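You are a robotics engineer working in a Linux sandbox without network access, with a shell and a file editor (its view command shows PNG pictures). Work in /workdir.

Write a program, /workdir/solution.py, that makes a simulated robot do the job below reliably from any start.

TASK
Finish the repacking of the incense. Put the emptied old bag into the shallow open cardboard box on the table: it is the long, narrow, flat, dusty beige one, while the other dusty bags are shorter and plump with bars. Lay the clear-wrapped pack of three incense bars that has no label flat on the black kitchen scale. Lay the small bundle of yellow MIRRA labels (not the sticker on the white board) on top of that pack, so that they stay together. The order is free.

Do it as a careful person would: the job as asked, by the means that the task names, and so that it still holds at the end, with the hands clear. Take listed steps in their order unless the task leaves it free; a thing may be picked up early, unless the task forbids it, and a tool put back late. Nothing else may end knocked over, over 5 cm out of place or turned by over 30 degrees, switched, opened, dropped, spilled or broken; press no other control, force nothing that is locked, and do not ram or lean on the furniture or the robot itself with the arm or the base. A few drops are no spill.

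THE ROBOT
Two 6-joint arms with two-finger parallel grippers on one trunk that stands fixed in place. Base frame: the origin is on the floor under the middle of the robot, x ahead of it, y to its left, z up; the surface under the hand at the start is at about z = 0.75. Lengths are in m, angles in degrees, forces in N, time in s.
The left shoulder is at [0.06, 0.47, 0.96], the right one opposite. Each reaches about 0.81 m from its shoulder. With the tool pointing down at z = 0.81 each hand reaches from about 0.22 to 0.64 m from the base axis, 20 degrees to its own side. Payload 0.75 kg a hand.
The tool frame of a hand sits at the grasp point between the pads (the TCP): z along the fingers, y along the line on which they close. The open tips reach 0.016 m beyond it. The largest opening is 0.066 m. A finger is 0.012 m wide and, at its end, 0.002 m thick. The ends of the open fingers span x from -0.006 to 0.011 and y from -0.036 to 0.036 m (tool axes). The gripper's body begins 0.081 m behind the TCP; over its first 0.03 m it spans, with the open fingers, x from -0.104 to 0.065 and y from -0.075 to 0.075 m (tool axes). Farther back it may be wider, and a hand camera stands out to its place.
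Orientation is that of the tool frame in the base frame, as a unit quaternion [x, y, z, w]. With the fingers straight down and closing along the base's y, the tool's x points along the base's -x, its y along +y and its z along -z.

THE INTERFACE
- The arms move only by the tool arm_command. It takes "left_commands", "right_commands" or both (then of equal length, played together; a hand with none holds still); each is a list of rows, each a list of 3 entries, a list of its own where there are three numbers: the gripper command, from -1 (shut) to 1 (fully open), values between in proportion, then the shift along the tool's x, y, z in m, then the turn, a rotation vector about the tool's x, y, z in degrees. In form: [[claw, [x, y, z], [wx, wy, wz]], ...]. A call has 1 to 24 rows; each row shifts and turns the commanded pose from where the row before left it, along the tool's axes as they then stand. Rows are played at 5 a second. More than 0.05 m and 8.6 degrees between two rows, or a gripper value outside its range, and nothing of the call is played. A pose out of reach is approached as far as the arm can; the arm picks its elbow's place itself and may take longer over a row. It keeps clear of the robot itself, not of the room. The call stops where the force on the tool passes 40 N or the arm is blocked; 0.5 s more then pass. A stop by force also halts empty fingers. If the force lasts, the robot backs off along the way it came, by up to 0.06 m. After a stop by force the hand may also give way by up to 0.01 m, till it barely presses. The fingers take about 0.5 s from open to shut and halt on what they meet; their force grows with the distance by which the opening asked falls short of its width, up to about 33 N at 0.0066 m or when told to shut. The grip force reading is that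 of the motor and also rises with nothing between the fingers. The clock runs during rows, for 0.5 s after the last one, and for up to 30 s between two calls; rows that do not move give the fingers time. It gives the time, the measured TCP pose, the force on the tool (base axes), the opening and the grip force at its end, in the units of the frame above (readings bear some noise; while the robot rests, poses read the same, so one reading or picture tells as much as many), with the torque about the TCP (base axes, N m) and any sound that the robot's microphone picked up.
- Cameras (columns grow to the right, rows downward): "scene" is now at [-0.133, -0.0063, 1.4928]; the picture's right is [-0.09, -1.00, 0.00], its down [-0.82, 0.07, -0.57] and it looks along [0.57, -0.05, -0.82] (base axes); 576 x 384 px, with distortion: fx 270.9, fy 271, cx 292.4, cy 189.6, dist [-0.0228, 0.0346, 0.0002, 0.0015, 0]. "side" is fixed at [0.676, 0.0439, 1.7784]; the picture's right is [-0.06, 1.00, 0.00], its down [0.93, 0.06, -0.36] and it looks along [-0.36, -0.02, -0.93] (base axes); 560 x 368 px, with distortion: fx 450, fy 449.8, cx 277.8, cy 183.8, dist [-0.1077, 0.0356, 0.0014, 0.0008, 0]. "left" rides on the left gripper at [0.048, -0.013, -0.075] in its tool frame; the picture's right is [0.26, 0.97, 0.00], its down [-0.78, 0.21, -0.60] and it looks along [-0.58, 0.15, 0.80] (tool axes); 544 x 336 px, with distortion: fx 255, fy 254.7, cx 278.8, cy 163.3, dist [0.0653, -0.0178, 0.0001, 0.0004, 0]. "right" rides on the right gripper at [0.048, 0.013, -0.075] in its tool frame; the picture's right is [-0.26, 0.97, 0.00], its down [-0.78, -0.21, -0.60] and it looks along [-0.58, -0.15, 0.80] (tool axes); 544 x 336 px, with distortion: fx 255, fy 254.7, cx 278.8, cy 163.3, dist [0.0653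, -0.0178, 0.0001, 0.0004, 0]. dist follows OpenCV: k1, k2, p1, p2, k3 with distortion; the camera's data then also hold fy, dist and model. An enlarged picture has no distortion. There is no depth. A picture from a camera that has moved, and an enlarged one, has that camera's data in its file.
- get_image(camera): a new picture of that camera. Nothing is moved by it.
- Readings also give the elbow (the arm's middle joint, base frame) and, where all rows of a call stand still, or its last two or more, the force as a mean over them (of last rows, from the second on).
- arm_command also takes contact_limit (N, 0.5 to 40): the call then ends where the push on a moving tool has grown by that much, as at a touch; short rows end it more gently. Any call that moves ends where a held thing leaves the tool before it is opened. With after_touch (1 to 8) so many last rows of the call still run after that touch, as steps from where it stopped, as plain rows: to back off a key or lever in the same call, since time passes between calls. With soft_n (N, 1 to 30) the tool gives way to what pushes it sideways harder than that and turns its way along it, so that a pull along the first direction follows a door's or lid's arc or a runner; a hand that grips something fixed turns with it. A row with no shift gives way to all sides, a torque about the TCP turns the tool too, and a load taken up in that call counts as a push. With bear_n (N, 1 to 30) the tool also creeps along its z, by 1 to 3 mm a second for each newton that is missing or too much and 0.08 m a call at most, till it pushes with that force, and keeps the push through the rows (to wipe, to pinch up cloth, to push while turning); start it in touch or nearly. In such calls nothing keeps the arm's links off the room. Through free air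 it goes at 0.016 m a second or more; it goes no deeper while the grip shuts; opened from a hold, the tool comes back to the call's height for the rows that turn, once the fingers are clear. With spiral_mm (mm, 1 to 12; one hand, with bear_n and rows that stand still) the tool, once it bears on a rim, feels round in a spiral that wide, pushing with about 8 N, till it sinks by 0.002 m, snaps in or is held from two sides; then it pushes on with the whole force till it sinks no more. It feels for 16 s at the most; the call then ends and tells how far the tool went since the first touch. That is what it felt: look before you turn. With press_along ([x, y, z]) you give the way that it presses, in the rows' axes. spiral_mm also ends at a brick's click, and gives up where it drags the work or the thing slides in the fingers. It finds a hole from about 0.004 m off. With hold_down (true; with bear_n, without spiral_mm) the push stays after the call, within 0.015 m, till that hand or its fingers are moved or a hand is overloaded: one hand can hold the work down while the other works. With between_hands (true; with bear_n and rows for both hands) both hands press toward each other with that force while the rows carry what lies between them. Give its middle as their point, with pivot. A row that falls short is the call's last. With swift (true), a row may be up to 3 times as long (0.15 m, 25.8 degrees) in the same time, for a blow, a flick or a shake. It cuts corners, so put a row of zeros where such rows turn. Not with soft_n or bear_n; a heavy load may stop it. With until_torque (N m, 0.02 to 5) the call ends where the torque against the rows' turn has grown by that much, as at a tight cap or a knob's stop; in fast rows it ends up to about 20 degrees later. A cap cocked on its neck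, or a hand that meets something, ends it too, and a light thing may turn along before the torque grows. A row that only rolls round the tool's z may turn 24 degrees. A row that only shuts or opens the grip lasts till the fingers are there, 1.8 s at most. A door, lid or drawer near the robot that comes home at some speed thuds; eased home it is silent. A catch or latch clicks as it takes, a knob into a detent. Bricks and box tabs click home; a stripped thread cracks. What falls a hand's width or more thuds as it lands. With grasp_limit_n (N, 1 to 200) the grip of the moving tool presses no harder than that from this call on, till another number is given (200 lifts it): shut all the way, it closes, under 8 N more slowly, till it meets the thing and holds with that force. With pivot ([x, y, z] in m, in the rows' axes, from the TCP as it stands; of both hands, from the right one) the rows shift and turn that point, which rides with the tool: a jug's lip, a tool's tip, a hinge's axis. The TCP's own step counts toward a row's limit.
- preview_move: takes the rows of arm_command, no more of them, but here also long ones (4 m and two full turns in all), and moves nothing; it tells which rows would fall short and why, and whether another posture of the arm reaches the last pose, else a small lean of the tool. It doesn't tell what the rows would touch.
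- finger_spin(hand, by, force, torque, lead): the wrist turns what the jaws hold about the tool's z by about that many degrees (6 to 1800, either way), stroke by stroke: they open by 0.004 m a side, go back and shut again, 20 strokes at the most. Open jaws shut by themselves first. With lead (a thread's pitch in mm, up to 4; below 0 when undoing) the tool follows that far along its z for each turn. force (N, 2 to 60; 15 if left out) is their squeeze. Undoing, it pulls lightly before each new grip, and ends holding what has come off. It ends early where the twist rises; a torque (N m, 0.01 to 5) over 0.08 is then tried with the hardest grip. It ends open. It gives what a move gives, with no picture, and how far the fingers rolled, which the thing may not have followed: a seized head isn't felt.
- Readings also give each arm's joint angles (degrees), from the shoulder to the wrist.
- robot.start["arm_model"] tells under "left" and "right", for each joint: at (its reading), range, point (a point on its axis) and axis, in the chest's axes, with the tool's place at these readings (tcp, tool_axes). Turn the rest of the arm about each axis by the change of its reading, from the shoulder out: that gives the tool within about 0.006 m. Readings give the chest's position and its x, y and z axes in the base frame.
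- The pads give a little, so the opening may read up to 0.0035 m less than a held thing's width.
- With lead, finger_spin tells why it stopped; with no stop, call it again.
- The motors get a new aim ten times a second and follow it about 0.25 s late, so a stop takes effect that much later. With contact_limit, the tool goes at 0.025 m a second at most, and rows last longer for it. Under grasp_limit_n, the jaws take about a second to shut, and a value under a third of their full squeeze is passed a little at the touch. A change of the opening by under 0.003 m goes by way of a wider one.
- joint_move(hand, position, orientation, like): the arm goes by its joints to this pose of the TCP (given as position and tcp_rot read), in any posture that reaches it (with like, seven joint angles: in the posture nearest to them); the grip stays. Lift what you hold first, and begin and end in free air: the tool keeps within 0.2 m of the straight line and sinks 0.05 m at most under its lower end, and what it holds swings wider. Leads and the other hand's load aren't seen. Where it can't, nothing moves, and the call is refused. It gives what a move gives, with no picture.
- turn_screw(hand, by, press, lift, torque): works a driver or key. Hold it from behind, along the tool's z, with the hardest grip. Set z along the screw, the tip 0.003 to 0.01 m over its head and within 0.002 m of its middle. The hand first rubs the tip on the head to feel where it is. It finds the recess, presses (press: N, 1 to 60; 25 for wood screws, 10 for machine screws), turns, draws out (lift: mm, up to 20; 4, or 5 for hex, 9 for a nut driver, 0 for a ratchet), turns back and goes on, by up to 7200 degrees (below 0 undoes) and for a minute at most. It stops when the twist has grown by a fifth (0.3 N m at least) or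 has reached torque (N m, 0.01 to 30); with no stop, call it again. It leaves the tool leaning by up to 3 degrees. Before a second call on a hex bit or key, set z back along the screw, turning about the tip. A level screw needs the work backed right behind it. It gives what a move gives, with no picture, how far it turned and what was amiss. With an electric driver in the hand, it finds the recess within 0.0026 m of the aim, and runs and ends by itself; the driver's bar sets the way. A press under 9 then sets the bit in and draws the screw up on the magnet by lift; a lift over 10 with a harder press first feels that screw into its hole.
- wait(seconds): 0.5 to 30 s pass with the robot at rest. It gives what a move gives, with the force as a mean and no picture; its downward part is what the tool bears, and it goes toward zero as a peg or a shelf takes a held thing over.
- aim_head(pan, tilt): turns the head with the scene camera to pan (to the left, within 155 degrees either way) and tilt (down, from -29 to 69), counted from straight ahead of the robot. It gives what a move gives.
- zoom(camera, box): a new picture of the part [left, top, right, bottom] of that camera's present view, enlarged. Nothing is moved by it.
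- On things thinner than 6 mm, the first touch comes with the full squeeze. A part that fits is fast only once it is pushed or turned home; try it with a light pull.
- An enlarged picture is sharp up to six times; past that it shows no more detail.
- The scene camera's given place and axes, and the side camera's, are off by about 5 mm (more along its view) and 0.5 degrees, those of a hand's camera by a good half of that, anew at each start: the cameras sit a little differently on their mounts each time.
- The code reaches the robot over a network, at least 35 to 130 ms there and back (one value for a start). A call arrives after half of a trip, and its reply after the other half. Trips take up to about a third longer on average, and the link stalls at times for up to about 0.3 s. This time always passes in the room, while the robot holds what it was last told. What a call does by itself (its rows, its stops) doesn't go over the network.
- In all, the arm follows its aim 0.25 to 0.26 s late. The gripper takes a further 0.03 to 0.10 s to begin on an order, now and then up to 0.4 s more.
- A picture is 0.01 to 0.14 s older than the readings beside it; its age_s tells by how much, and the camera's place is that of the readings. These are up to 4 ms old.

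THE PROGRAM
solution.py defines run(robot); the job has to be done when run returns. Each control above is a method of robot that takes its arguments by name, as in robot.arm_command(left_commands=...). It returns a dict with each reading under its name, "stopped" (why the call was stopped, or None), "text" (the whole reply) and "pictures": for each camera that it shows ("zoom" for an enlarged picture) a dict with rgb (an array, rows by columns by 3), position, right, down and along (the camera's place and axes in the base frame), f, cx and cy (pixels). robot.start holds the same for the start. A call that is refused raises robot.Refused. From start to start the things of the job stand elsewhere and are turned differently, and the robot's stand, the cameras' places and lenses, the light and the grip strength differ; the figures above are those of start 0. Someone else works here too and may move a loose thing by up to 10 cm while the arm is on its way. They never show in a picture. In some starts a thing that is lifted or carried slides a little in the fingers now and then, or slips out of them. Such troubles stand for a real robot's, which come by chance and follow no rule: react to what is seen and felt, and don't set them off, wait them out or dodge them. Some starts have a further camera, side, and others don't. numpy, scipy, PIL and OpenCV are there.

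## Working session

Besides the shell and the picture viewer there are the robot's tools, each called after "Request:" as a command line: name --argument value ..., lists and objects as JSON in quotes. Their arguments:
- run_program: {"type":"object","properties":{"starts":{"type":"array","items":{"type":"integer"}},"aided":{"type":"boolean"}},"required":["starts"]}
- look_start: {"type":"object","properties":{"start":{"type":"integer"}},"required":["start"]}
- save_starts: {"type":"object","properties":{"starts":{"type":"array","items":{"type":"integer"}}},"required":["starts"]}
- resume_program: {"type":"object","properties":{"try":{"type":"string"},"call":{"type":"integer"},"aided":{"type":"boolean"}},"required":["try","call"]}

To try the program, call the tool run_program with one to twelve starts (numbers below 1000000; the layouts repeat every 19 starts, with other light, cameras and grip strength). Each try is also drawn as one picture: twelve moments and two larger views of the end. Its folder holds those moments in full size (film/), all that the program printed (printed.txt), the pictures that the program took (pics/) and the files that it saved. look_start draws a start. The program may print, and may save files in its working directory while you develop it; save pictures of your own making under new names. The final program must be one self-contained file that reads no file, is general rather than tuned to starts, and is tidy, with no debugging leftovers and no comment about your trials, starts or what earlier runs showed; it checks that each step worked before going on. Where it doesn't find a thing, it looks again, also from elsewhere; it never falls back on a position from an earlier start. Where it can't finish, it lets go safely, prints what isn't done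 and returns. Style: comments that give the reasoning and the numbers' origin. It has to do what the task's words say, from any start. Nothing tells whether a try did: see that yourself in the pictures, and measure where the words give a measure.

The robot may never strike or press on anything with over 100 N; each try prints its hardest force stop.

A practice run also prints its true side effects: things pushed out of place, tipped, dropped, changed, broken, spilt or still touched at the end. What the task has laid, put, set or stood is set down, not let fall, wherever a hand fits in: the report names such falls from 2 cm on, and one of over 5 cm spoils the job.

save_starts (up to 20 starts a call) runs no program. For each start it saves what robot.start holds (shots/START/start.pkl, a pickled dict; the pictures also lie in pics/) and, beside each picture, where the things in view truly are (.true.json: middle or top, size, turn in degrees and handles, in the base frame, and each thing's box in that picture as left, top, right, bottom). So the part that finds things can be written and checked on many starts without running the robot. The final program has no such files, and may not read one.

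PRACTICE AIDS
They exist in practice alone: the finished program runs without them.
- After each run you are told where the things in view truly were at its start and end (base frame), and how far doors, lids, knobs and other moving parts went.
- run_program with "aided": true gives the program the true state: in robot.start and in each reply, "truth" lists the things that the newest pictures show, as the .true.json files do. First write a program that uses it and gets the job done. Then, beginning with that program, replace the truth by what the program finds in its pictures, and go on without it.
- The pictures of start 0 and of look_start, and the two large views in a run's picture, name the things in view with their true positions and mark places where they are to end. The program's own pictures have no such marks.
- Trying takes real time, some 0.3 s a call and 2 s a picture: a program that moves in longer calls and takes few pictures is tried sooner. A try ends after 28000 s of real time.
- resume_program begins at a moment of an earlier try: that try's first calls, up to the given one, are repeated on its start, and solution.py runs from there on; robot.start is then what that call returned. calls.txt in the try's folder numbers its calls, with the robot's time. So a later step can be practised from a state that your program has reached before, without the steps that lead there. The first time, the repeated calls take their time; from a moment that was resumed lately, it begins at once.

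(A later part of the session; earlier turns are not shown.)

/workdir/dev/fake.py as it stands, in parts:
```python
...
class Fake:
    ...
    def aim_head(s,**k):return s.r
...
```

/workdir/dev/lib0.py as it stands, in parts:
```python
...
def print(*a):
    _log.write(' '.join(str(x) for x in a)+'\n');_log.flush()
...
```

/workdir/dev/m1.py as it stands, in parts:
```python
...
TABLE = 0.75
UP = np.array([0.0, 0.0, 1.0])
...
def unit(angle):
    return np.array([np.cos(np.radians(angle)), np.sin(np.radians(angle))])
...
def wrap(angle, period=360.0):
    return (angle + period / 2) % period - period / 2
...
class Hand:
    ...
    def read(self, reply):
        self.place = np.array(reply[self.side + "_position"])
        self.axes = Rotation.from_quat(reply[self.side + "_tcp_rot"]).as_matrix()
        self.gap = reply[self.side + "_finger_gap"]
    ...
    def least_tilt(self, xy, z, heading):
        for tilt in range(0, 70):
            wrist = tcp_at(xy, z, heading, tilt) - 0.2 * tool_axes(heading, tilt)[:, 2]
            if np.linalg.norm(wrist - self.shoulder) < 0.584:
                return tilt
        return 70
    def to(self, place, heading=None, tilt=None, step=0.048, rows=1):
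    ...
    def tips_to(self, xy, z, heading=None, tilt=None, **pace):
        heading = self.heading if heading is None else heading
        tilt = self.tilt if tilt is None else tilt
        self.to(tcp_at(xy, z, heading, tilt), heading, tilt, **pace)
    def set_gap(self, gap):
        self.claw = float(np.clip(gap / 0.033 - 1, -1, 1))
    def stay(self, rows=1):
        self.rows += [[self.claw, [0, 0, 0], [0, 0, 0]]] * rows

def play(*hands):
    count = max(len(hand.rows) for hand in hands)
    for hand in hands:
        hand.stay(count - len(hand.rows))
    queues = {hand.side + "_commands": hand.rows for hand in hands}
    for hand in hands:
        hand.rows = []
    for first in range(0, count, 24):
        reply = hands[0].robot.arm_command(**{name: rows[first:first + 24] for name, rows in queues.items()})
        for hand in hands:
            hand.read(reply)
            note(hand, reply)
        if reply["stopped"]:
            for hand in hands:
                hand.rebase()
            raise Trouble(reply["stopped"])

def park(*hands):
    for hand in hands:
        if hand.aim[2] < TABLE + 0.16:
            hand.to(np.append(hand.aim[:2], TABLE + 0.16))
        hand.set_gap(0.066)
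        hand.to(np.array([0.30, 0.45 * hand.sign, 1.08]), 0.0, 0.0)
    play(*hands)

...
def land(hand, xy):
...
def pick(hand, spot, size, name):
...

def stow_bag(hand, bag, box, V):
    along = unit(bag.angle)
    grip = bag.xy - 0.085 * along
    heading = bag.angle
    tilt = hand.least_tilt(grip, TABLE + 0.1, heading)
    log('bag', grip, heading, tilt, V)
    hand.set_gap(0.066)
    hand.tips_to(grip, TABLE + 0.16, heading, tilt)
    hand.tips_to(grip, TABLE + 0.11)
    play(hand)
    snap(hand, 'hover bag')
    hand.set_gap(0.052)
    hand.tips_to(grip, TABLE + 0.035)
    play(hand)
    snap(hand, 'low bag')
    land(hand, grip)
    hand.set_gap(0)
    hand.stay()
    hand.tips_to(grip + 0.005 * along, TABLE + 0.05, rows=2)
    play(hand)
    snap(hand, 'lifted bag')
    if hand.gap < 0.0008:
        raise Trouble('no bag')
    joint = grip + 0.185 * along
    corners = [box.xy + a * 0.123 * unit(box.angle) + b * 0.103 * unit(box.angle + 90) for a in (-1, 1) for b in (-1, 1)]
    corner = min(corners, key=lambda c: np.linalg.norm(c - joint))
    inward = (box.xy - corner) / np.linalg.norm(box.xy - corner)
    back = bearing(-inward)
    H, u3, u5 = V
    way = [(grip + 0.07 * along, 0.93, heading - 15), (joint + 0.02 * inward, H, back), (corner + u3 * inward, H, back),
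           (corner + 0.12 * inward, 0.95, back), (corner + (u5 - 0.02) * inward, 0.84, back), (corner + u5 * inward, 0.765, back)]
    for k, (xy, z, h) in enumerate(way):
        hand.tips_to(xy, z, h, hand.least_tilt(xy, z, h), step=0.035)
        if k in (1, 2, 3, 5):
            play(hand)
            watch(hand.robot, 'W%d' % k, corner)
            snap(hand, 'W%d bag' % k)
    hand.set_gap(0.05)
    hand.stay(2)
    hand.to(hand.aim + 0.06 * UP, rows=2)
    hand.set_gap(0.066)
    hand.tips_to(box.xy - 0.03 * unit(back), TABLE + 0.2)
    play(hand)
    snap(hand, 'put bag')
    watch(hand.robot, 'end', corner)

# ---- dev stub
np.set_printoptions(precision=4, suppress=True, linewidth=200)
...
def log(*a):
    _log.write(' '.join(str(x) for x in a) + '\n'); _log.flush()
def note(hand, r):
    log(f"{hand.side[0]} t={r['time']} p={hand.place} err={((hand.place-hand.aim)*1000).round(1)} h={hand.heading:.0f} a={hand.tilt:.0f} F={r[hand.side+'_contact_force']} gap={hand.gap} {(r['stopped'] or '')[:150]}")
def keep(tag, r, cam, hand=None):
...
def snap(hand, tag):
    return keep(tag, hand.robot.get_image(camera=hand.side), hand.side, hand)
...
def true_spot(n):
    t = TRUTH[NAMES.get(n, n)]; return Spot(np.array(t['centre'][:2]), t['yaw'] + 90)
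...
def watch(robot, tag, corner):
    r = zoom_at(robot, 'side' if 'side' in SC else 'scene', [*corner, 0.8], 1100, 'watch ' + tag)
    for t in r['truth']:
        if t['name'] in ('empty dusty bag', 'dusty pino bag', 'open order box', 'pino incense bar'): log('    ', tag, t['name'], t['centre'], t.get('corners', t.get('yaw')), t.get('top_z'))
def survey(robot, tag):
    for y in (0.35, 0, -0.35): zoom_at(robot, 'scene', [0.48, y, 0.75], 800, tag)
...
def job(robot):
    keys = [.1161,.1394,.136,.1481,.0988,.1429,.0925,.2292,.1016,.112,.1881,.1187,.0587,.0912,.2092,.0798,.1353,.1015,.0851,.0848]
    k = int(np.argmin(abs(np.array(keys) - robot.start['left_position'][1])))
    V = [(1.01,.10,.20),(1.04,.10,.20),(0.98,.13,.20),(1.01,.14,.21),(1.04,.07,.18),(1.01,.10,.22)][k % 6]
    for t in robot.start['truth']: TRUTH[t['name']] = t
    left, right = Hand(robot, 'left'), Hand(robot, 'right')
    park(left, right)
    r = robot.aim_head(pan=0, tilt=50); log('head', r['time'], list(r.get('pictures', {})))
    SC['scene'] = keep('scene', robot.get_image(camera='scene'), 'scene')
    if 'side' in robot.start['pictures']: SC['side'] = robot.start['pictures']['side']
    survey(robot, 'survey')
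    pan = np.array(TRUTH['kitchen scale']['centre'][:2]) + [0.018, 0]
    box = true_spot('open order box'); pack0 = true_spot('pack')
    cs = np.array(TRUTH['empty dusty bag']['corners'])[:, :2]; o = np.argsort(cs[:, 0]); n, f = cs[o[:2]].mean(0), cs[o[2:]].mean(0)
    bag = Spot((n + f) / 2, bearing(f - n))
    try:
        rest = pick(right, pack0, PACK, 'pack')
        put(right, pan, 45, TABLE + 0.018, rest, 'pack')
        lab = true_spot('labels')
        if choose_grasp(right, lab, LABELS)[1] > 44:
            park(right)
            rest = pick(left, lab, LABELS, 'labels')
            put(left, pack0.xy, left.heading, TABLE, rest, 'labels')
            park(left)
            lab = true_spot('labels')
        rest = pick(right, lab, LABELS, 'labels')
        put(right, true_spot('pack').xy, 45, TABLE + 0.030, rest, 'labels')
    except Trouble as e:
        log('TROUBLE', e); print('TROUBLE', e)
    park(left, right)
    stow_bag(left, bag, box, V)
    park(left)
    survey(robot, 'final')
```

View /workdir/dev/sheet.png

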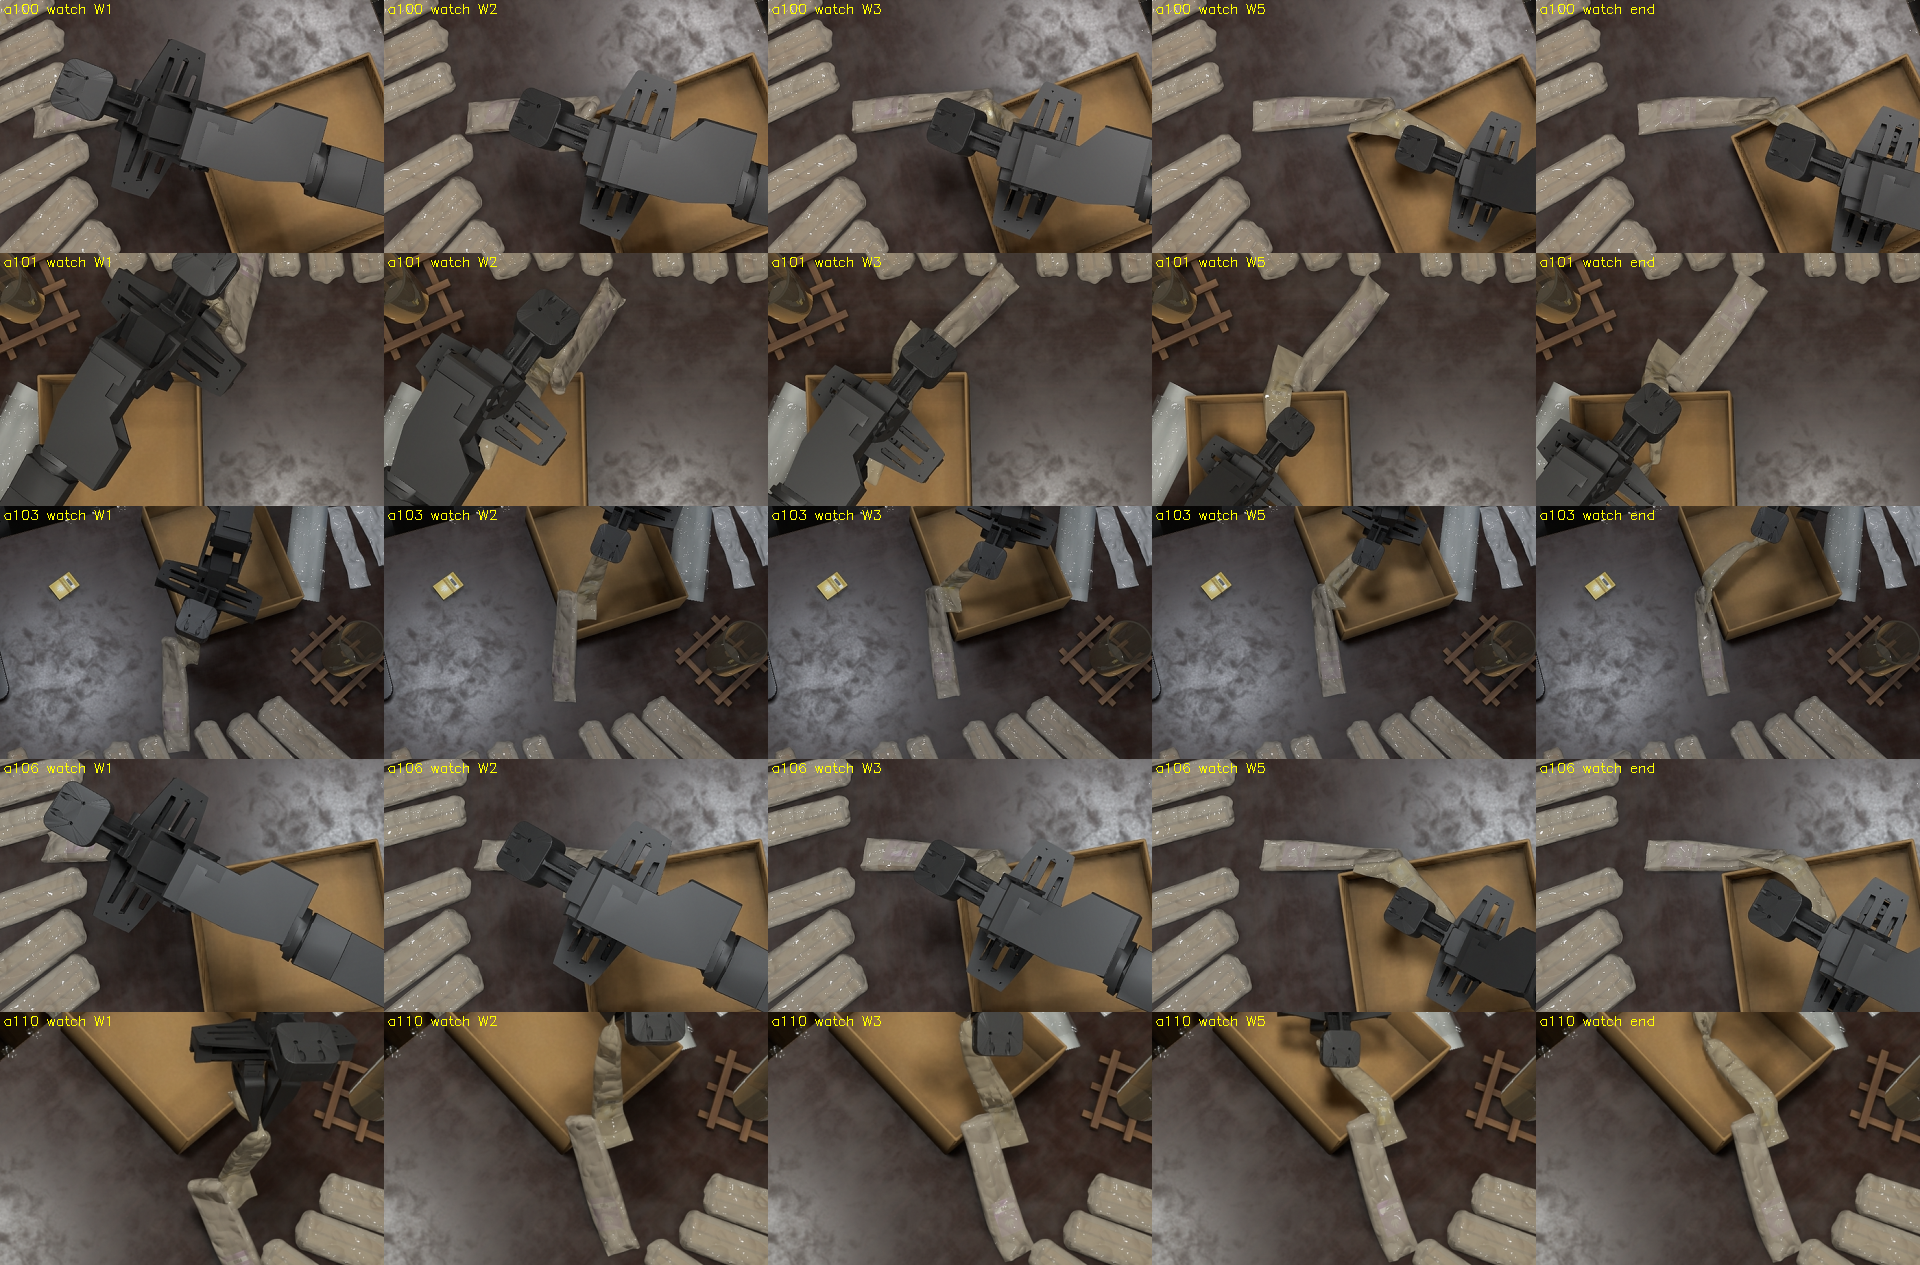

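```bash
cd /workdir; for n in 100 101 103 104 107 108 110 111; do echo == $n; sed -n '/^pick/,/^bag/p' runs/013_start$n/log.txt | sed 's/Spot(xy=array(//g; s/\.[0-9]\{7,\}//g; s/F=\[.*\] gap/gap/' | cut -c1-130 | grep -v "^l t" ; done
```

```text
== 100
pick pack right [ 0.36 , -0.135]), angle=184.0) 3 0 0.049
r t=6.0 p=[ 0.3646 -0.1336  0.8601] err=[2.1 1.2 9.1] h=4 a=0 gap=0.066 
r t=7.0 p=[ 0.3659 -0.1319  0.803 ] err=[3.4 2.9 9. ] h=4 a=0 gap=0.066 
r t=8.8 p=[ 0.3655 -0.1321  0.7659] err=[ 3.   2.7 -2.1] h=4 a=0 gap=0.066 
   landed -0.1
r t=10.2 p=[ 0.358  -0.1391  0.8034] err=[ -4.5  -4.3 -17.6] h=4 a=0 gap=0.0484 
r t=11.8 p=[ 0.4649 -0.3007  0.8128] err=[-4.9 -2.5 -5.2] h=45 a=0 gap=0.0482 
r t=13.1 p=[ 0.4734 -0.2974  0.7882] err=[ 3.6  0.8 13.3] h=45 a=0 gap=0.0482 
   above 4.3
r t=13.8 p=[ 0.4747 -0.2967  0.7874] err=[ 4.9  1.5 17.5] h=45 a=0 gap=0.0482 
r t=15.6 p=[ 0.4492 -0.3174  0.8826] err=[  0.6   2.  -11.4] h=45 a=0 gap=0.064 
pick labels right [ 0.626, -0.117]), angle=1.0) 1.0 29 0.034
r t=17.7 p=[ 0.5722 -0.121   0.8561] err=[-1.1 -3.1  1.8] h=1 a=29 gap=0.064 
r t=18.7 p=[ 0.6029 -0.1183  0.8004] err=[-2.  -0.9  3.1] h=1 a=29 gap=0.064 
r t=20.7 p=[ 0.6213 -0.1141  0.7732] err=[0.9 3.  1.9] h=1 a=29 gap=0.0581 
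   landed 3.9
r t=22.1 p=[ 0.6156 -0.1188  0.798 ] err=[ -4.8  -1.7 -26.3] h=1 a=29 gap=0.0332 
r t=24.6 p=[ 0.466  -0.3089  0.8233] err=[  0.9   0.  -10. ] h=45 a=29 gap=0.0 stopped in row 6 (right hand): the held thing left 
TROUBLE stopped in row 6 (right hand): the held thing left the tool; the commanded pose is now the measured one
r t=27.1 p=[ 0.3011 -0.4485  1.074 ] err=[ 1.1  1.5 -6. ] h=0 a=0 gap=0.0656 
bag [0.4181 0.0582] 5 0 (1.01, 0.1, 0.2)
== 101
pick pack right [ 0.384, -0.078]), angle=156.0) -24 0 0.049
r t=6.1 p=[ 0.3903 -0.0802  0.8559] err=[ 4.  -1.2  4.9] h=-24 a=0 gap=0.0658 
r t=7.2 p=[ 0.3911 -0.076   0.8015] err=[4.8 3.  7.5] h=-24 a=0 gap=0.0658 
MOVED [ 0.384, -0.078]), angle=156.0) [ 0.444, -0.102]), angle=156.0)
r t=9.3 p=[ 0.4451 -0.1017  0.7673] err=[-1.2  1.3 -0.7] h=-24 a=0 gap=0.0658 
   landed 1.3
r t=10.8 p=[ 0.4421 -0.1049  0.7996] err=[ -4.2  -1.9 -21.4] h=-24 a=0 gap=0.0482 
r t=13.3 p=[ 0.4658 -0.2978  0.8084] err=[-4.   0.4 -9.6] h=45 a=0 gap=0.0482 
r t=14.7 p=[ 0.4726 -0.2958  0.7848] err=[2.8 2.4 8.5] h=45 a=0 gap=0.0482 
   above -0.5
r t=16.5 p=[ 0.4465 -0.3158  0.8856] err=[-2.1  3.6 -8.4] h=45 a=0 gap=0.0642 
pick labels right [ 0.561, -0.073]), angle=35.0) 34 17 0.034
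r t=18.5 p=[ 0.5365 -0.0908  0.8558] err=[-1.3 -1.6  2.3] h=35 a=17 gap=0.0642 
r t=19.6 p=[ 0.5484 -0.0809  0.7993] err=[-3.7 -1.7  2.8] h=35 a=17 gap=0.0642 
r t=21.4 p=[ 0.5591 -0.0729  0.769 ] err=[-0.   1.4 -1.5] h=35 a=17 gap=0.0578 
   landed 0.5
r t=22.9 p=[ 0.5527 -0.0785  0.7961] err=[ -6.4  -4.2 -27.4] h=35 a=17 gap=0.0329 
r t=24.6 p=[ 0.4743 -0.2826  0.8241] err=[-8.1  2.  -8.4] h=45 a=17 gap=0.0329 
r t=25.9 p=[ 0.4824 -0.2814  0.7983] err=[0.  3.2 8.3] h=45 a=17 gap=0.0329 
   above -0.7
r t=27.7 p=[ 0.4595 -0.3032  0.9004] err=[-1.7  2.6 -8.1] h=45 a=17 gap=0.0659 
r t=29.8 p=[ 0.2946 -0.4507  1.0734] err=[-5.4 -0.7 -6.6] h=0 a=0 gap=0.0659 
bag [0.4181 0.0582] 5 0 (1.04, 0.1, 0.2)
== 103
pick pack right [ 0.417, -0.047]), angle=187.0) 7.0 0 0.049
r t=6.2 p=[ 0.4227 -0.0457  0.8582] err=[3.2 1.  7.2] h=7 a=0 gap=0.066 
r t=7.2 p=[ 0.4231 -0.0447  0.8012] err=[3.6 2.  7.2] h=7 a=0 gap=0.066 
r t=9.1 p=[ 0.4214 -0.0459  0.7658] err=[ 1.9  0.8 -2.2] h=7 a=0 gap=0.066 
   landed -0.2
r t=10.5 p=[ 0.416  -0.0524  0.7993] err=[ -3.5  -5.7 -21.7] h=7 a=0 gap=0.0482 
r t=12.1 p=[ 0.4655 -0.2437  0.806 ] err=[ -4.3   4.5 -12. ] h=45 a=0 gap=0.0481 
r t=13.3 p=[ 0.4712 -0.2426  0.7838] err=[1.4 5.6 9. ] h=45 a=0 gap=0.0481 
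   above 0.0
r t=15.1 p=[ 0.4486 -0.268   0.8841] err=[ 0.   1.4 -9.9] h=45 a=0 gap=0.0643 
pick labels right [0.46 , 0.035]), angle=-53.0) 36 19 0.048
r t=17.2 p=[0.4349 0.013  0.856 ] err=[ 0.5 -2.7  2.3] h=37 a=19 gap=0.0643 
r t=18.2 p=[0.4488 0.0265 0.7988] err=[-1.2 -1.   2.1] h=37 a=19 gap=0.0643 
MOVED [0.46 , 0.035]), angle=-53.0) [0.43 , 0.014]), angle=-66.0)
r t=20.2 p=[0.4311 0.0141 0.7678] err=[ 3.7  1.3 -2.9] h=24 a=19 gap=0.0643 
   landed -0.9
r t=21.8 p=[0.4248 0.0075 0.7998] err=[ -2.6  -5.3 -23.9] h=24 a=19 gap=0.0 
TROUBLE no hold
r t=25.1 p=[ 0.2988 -0.447   1.0737] err=[-1.2  3.  -6.3] h=0 a=0 gap=0.0658 
bag [0.4181 0.1082] 5 0 (1.01, 0.14, 0.21)
== 104
pick pack right [ 0.375, -0.096]), angle=88.0) 88.0 0 0.049
r t=6.9 p=[ 0.3783 -0.0927  0.8588] err=[3.2 0.8 7.8] h=88 a=0 gap=0.0661 
r t=8.0 p=[ 0.3786 -0.0921  0.8032] err=[3.5 1.4 9.2] h=88 a=0 gap=0.0661 
MOVED [ 0.375, -0.096]), angle=88.0) [ 0.319, -0.094]), angle=88.0)
r t=10.1 p=[ 0.3242 -0.0873  0.7755] err=[5.1 4.2 7.5] h=88 a=0 gap=0.0654 
   landed 9.5
r t=11.8 p=[ 0.3162 -0.0976  0.8085] err=[ -2.9  -6.1 -12.5] h=88 a=0 gap=0.0 
TROUBLE no hold
r t=15.2 p=[ 0.2986 -0.4491  1.0734] err=[-1.4  0.9 -6.6] h=0 a=0 gap=0.0658 
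bag [0.4181 0.0582] 5 0 (1.04, 0.07, 0.18)
== 107
pick pack right [0.379, 0.015]), angle=159.0) -21 1 0.049
r t=6.8 p=[0.3814 0.0152 0.8623] err=[ 1.7  0.5 11.1] h=-21 a=1 gap=0.066 
r t=7.8 p=[0.3823 0.0167 0.8043] err=[ 1.7  2.3 10.1] h=-21 a=1 gap=0.066 
r t=9.7 p=[0.3848 0.0199 0.7812] err=[ 3.7  5.7 13. ] h=-21 a=1 gap=0.0651 
   landed 15.0
r t=11.3 p=[0.3777 0.0087 0.7983] err=[ -3.4  -5.5 -22.9] h=-21 a=1 gap=0.0004 
TROUBLE no hold
r t=14.6 p=[ 0.3019 -0.4505  1.0731] err=[ 1.9 -0.5 -6.9] h=0 a=0 gap=0.066 
bag [0.4681 0.2082] 5 0 (1.04, 0.1, 0.2)
== 108
pick pack right [ 0.361, -0.134]), angle=6.0) 6.0 0 0.049
r t=6.4 p=[ 0.3652 -0.1332  0.8578] err=[1.7 0.5 6.8] h=6 a=0 gap=0.0661 
r t=7.6 p=[ 0.3659 -0.1321  0.8009] err=[2.4 1.6 6.9] h=6 a=0 gap=0.0661 
r t=9.6 p=[ 0.3659 -0.1317  0.7674] err=[ 2.4  2.  -0.6] h=6 a=0 gap=0.0661 
   landed 1.4
r t=11.2 p=[ 0.3604 -0.1373  0.806 ] err=[ -3.1  -3.6 -15. ] h=6 a=0 gap=0.0484 
r t=13.7 p=[ 0.4662 -0.2964  0.8135] err=[-3.6  1.8 -4.5] h=45 a=0 gap=0.0 stopped in row 5 (right hand): the held thing left the 
TROUBLE stopped in row 5 (right hand): the held thing left the tool; the commanded pose is now the measured one
r t=16.1 p=[ 0.3022 -0.4491  1.0768] err=[ 2.2  0.9 -3.2] h=0 a=0 gap=0.066 
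bag [0.4181 0.0582] 5 0 (0.98, 0.13, 0.2)
== 110
pick pack right [ 0.454, -0.057]), angle=52.0) 52 0 0.049
r t=6.8 p=[ 0.4555 -0.0526  0.8598] err=[-0.   2.4  8.8] h=52 a=0 gap=0.0661 
r t=7.9 p=[ 0.4576 -0.0512  0.8022] err=[2.1 3.8 8.2] h=52 a=0 gap=0.0661 
r t=10.1 p=[ 0.4564 -0.0527  0.7669] err=[ 0.9  2.3 -1.1] h=52 a=0 gap=0.0661 
   landed 0.9
r t=11.8 p=[ 0.4508 -0.0575  0.797 ] err=[ -4.7  -2.5 -24. ] h=52 a=0 gap=0.0487 
r t=13.6 p=[ 0.514  -0.2482  0.7994] err=[ -5.8   0.  -18.6] h=45 a=0 gap=0.0485 
r t=15.0 p=[ 0.5225 -0.245   0.7867] err=[ 2.7  3.2 10.8] h=45 a=0 gap=0.0485 
   above 1.8
r t=16.8 p=[ 0.4982 -0.2659  0.8796] err=[ -0.4   3.5 -14.4] h=45 a=0 gap=0.0646 
pick labels right [ 0.638, -0.105]), angle=88.0) -1 37 0.048
r t=19.3 p=[ 0.5643 -0.103   0.8557] err=[-2.1 -0.5  1.3] h=-2 a=37 gap=0.0646 
r t=20.5 p=[ 0.6056 -0.1039  0.7987] err=[-3.7  0.1  1.3] h=-2 a=37 gap=0.0646 
r t=22.5 p=[ 0.6359 -0.0971  0.7845] err=[ 5.5  7.6 13.1] h=-2 a=37 gap=0.0647 
   landed 15.1
r t=24.3 p=[ 0.6264 -0.1073  0.7964] err=[ -4.   -2.6 -28. ] h=-2 a=37 gap=0.0001 
TROUBLE no hold
r t=27.7 p=[ 0.3028 -0.4485  1.0748] err=[ 2.8  1.5 -5.2] h=0 a=0 gap=0.0653 
bag [0.4681 0.1082] 5 0 (1.04, 0.07, 0.18)
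== 111
pick pack right [ 0.438, -0.093]), angle=-16.0) -16 0 0.049
r t=6.7 p=[ 0.4424 -0.0937  0.8596] err=[ 2.  -0.   8.6] h=-16 a=0 gap=0.0659 
r t=7.8 p=[ 0.4429 -0.0921  0.8018] err=[2.5 1.6 7.8] h=-16 a=0 gap=0.0659 
MOVED [ 0.438, -0.093]), angle=-16.0) [ 0.48 , -0.116]), angle=-15.0)
r t=10.1 p=[ 0.4811 -0.1157  0.7691] err=[-1.3  0.9  1.1] h=-15 a=0 gap=0.0654 
   landed 3.1
r t=11.7 p=[ 0.477  -0.1197  0.7991] err=[ -5.4  -3.1 -21.9] h=-15 a=0 gap=0.0491 
r t=14.1 p=[ 0.516  -0.2962  0.8029] err=[ -3.8   2.  -15.1] h=45 a=0 gap=0.0491 
r t=15.6 p=[ 0.5221 -0.2952  0.7863] err=[2.3 3.  8.2] h=45 a=0 gap=0.0488 
   above -0.8
r t=17.4 p=[ 0.4978 -0.3174  0.8821] err=[ -0.8   2.  -11.9] h=45 a=0 gap=0.0648 
pick labels right [ 0.63 , -0.118]), angle=-76.0) 13 27 0.048
r t=19.3 p=[ 0.5793 -0.1316  0.8554] err=[-3.8 -1.9  1.2] h=14 a=27 gap=0.0648 
r t=20.5 p=[ 0.6078 -0.1222  0.7986] err=[-3.5  0.5  1.4] h=14 a=27 gap=0.0648 
r t=22.6 p=[ 0.6249 -0.1159  0.7728] err=[-0.2  3.3  1.6] h=14 a=27 gap=0.0647 
   landed 3.6
r t=24.3 p=[ 0.6183 -0.1216  0.7975] err=[ -6.8  -2.4 -26.7] h=14 a=27 gap=0.0478 
r t=25.9 p=[ 0.5424 -0.2731  0.8204] err=[ -2.    3.5 -12.8] h=45 a=27 gap=0.0474 
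r t=27.4 p=[ 0.5466 -0.2718  0.8036] err=[2.2 4.8 9.8] h=45 a=27 gap=0.0474 
   above 0.8
r t=29.2 p=[ 0.5241 -0.2957  0.8978] err=[  0.9   2.1 -11.4] h=45 a=27 gap=0.0659 
r t=31.6 p=[ 0.3001 -0.4485  1.0738] err=[ 0.1  1.5 -6.2] h=0 a=0 gap=0.0659 
bag [0.4681 0.0582] 5 4 (1.01, 0.1, 0.22)
```

```bash
cd /workdir; python3 - <<'EOF'
s=open('dev/m1.py').read()
s=s.replace("def play(*hands):","def play(*hands, **options):").replace("for name, rows in queues.items()})","for name, rows in queues.items()}, **options)")
old=s[s.index("def stow_bag"):s.index("# ---- dev stub")]
new='''def stow_bag(hand, bag, box, V):
    limit, step, deep, H = V
    along = unit(bag.angle)
    grip = bag.xy - 0.085 * along
    heading = bag.angle
    tilt = hand.least_tilt(grip, TABLE + 0.1, heading)
    log('bag', grip, heading, tilt, V)
    hand.set_gap(0.066)
    hand.tips_to(grip, TABLE + 0.16, heading, tilt)
    hand.tips_to(grip, TABLE + 0.11)
    play(hand)
    snap(hand, 'hover bag')
    hand.set_gap(0.052)
    hand.tips_to(grip, TABLE + 0.035)
    land(hand, grip)
    hand.set_gap(0.0004 if limit == 'claw' else 0)
    hand.stay()
    play(hand, **({} if limit in ('claw', 0) else dict(grasp_limit_n=limit)))
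    hand.tips_to(grip + 0.005 * along, TABLE + 0.05, rows=2)
    play(hand)
    snap(hand, 'lifted bag')
    a = wrap(box.angle, 180); out, left = unit(a), unit(a + 90)
    corner = box.xy + 0.123 * out - 0.103 * left
    at = lambda i, j: corner - i * out + j * left
    way = [(grip + 0.06 * along, 0.93, heading - 15), (at(0.01, -0.04), H, -40), (at(0.055, 0.095), H, -40),
           (at(deep, 0.112), H - 0.01, -40), (at(deep + 0.04, 0.125), 0.95, -40), (at(0.16, 0.125), 0.762, -40)]
    for k, (xy, z, h) in enumerate(way):
        for attempt in range(4):
            hand.tips_to(xy, z, h, hand.least_tilt(xy, z, h), step=step)
            try:
                play(hand); break
            except Trouble as e:
                print('W', k, V, str(e)[:100])
                if hand.gap < 0.0006: raise
        if k: watch(hand.robot, 'W%d' % k, corner)
    hand.set_gap(0.05)
    hand.stay(2)
    hand.to(hand.aim + 0.06 * UP, rows=2)
    hand.set_gap(0.066)
    hand.tips_to(box.xy - 0.04 * out, TABLE + 0.2, 0)
    play(hand)
    snap(hand, 'put bag')
    park(hand)
    watch(hand.robot, 'end', corner)

'''
s=s.replace(old,new)
s=s.replace("gap={hand.gap} {","gap={hand.gap} gf={r[hand.side+'_grasp_force']} {")
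s=s.replace("V = [(1.01,.10,.20),(1.04,.10,.20),(0.98,.13,.20),(1.01,.14,.21),(1.04,.07,.18),(1.01,.10,.22)][k % 6]",
"V = [(0,.015,.105,1.09),(15,.035,.12,1.09),(4,.035,.105,1.09),('claw',.035,.105,1.07),(8,.035,.105,1.09),(4,.035,.12,1.07),(0,.015,.09,1.07),(8,.035,.12,1.09),(4,.035,.09,1.09),(8,.035,.09,1.09),(15,.035,.105,1.07),('claw',.035,.105,1.09)][k]")
s=s.replace("    survey(robot, 'survey')\n","")
a=s.index("    try:\n        rest = pick(right");b=s.index("    stow_bag(left, bag")
s=s[:a]+s[b:]
s=s.replace("    park(left)\n    survey","    survey")
s=s.replace("""    pan = np.array(TRUTH['kitchen scale']['centre'][:2]) + [0.018, 0]
    box = true_spot('open order box'); pack0 = true_spot('pack')
""","""    box = true_spot('open order box')
""")
s=s.replace("    r = robot.aim_head(pan=0, tilt=50); log('head', r['time'], list(r.get('pictures', {})))","    robot.aim_head(pan=0, tilt=50)")
open('dev/m2.py','w').write(s)
EOF
cp dev/m2.py solution.py; python3 dev/fake.py 2>&1 | tail -32 | cut -c1-150; grep -h head runs/013_start100/log.txt; head -8 runs/013_start100/calls.txt
```

```text
l t=10.9 p=[0.5245 0.0644 0.9489] err=[0. 0. 0.] h=-10 a=21 F=[-0.4, -0.4, -0.7] gap=0.00039999999999999893 gf=0.0 
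l t=12.6 p=[0.5763 0.091  1.1092] err=[0. 0. 0.] h=-40 a=44 F=[-0.4, -0.4, -0.7] gap=0.00039999999999999893 gf=0.0 
     W1 empty dusty bag [0.554, 0.067, 0.756] [[0.704, 0.057, 0.753], [0.7, 0.104, 0.753], [0.401, 0.073, 0.752], [0.406, 0.031, 0
     W1 open order box [0.468, 0.226, 0.787] -89.0 None
l t=14.0 p=[0.5342 0.2208 1.1086] err=[0. 0. 0.] h=-40 a=18 F=[-0.4, -0.4, -0.7] gap=0.00039999999999999893 gf=0.0 
     W2 empty dusty bag [0.554, 0.067, 0.756] [[0.704, 0.057, 0.753], [0.7, 0.104, 0.753], [0.401, 0.073, 0.752], [0.406, 0.031, 0
     W2 open order box [0.468, 0.226, 0.787] -89.0 None
l t=15.1 p=[0.4869 0.2344 1.0967] err=[0. 0. 0.] h=-40 a=4 F=[-0.4, -0.4, -0.7] gap=0.00039999999999999893 gf=0.0 
     W3 empty dusty bag [0.554, 0.067, 0.756] [[0.704, 0.057, 0.753], [0.7, 0.104, 0.753], [0.401, 0.073, 0.752], [0.406, 0.031, 0
     W3 open order box [0.468, 0.226, 0.787] -89.0 None
l t=16.5 p=[0.4475 0.246  0.966 ] err=[0. 0. 0.] h=-40 a=0 F=[-0.4, -0.4, -0.7] gap=0.00039999999999999893 gf=0.0 
     W4 empty dusty bag [0.554, 0.067, 0.756] [[0.704, 0.057, 0.753], [0.7, 0.104, 0.753], [0.401, 0.073, 0.752], [0.406, 0.031, 0
     W4 open order box [0.468, 0.226, 0.787] -89.0 None
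l t=18.4 p=[0.4325 0.2457 0.778 ] err=[0. 0. 0.] h=-40 a=0 F=[-0.4, -0.4, -0.7] gap=0.00039999999999999893 gf=0.0 
     W5 empty dusty bag [0.554, 0.067, 0.756] [[0.704, 0.057, 0.753], [0.7, 0.104, 0.753], [0.401, 0.073, 0.752], [0.406, 0.031, 0
     W5 open order box [0.468, 0.226, 0.787] -89.0 None
l t=20.8 p=[0.4305 0.2253 0.966 ] err=[0. 0. 0.] h=0 a=0 F=[-0.4, -0.4, -0.7] gap=0.066 gf=0.0 
l t=22.7 p=[0.3  0.45 1.08] err=[ 0. -0.  0.] h=0 a=0 F=[-0.4, -0.4, -0.7] gap=0.066 gf=0.0 
     end empty dusty bag [0.554, 0.067, 0.756] [[0.704, 0.057, 0.753], [0.7, 0.104, 0.753], [0.401, 0.073, 0.752], [0.406, 0.031, 
     end open order box [0.468, 0.226, 0.787] -89.0 None
100 29.25
101 22.450000000000003
102 22.450000000000003
103 22.05
104 22.650000000000006
105 22.450000000000003
106 28.450000000000003
107 21.85
108 22.650000000000006
109 22.650000000000006
110 22.250000000000004
111 22.650000000000006
head 3.3 []
1 2.2 s arm_command
2 3.3 s aim_head
3 3.4 s get_image
4 3.5 s zoom
5 3.5 s zoom
6 3.6 s zoom
7 6.0 s arm_command
8 6.0 s get_image
```

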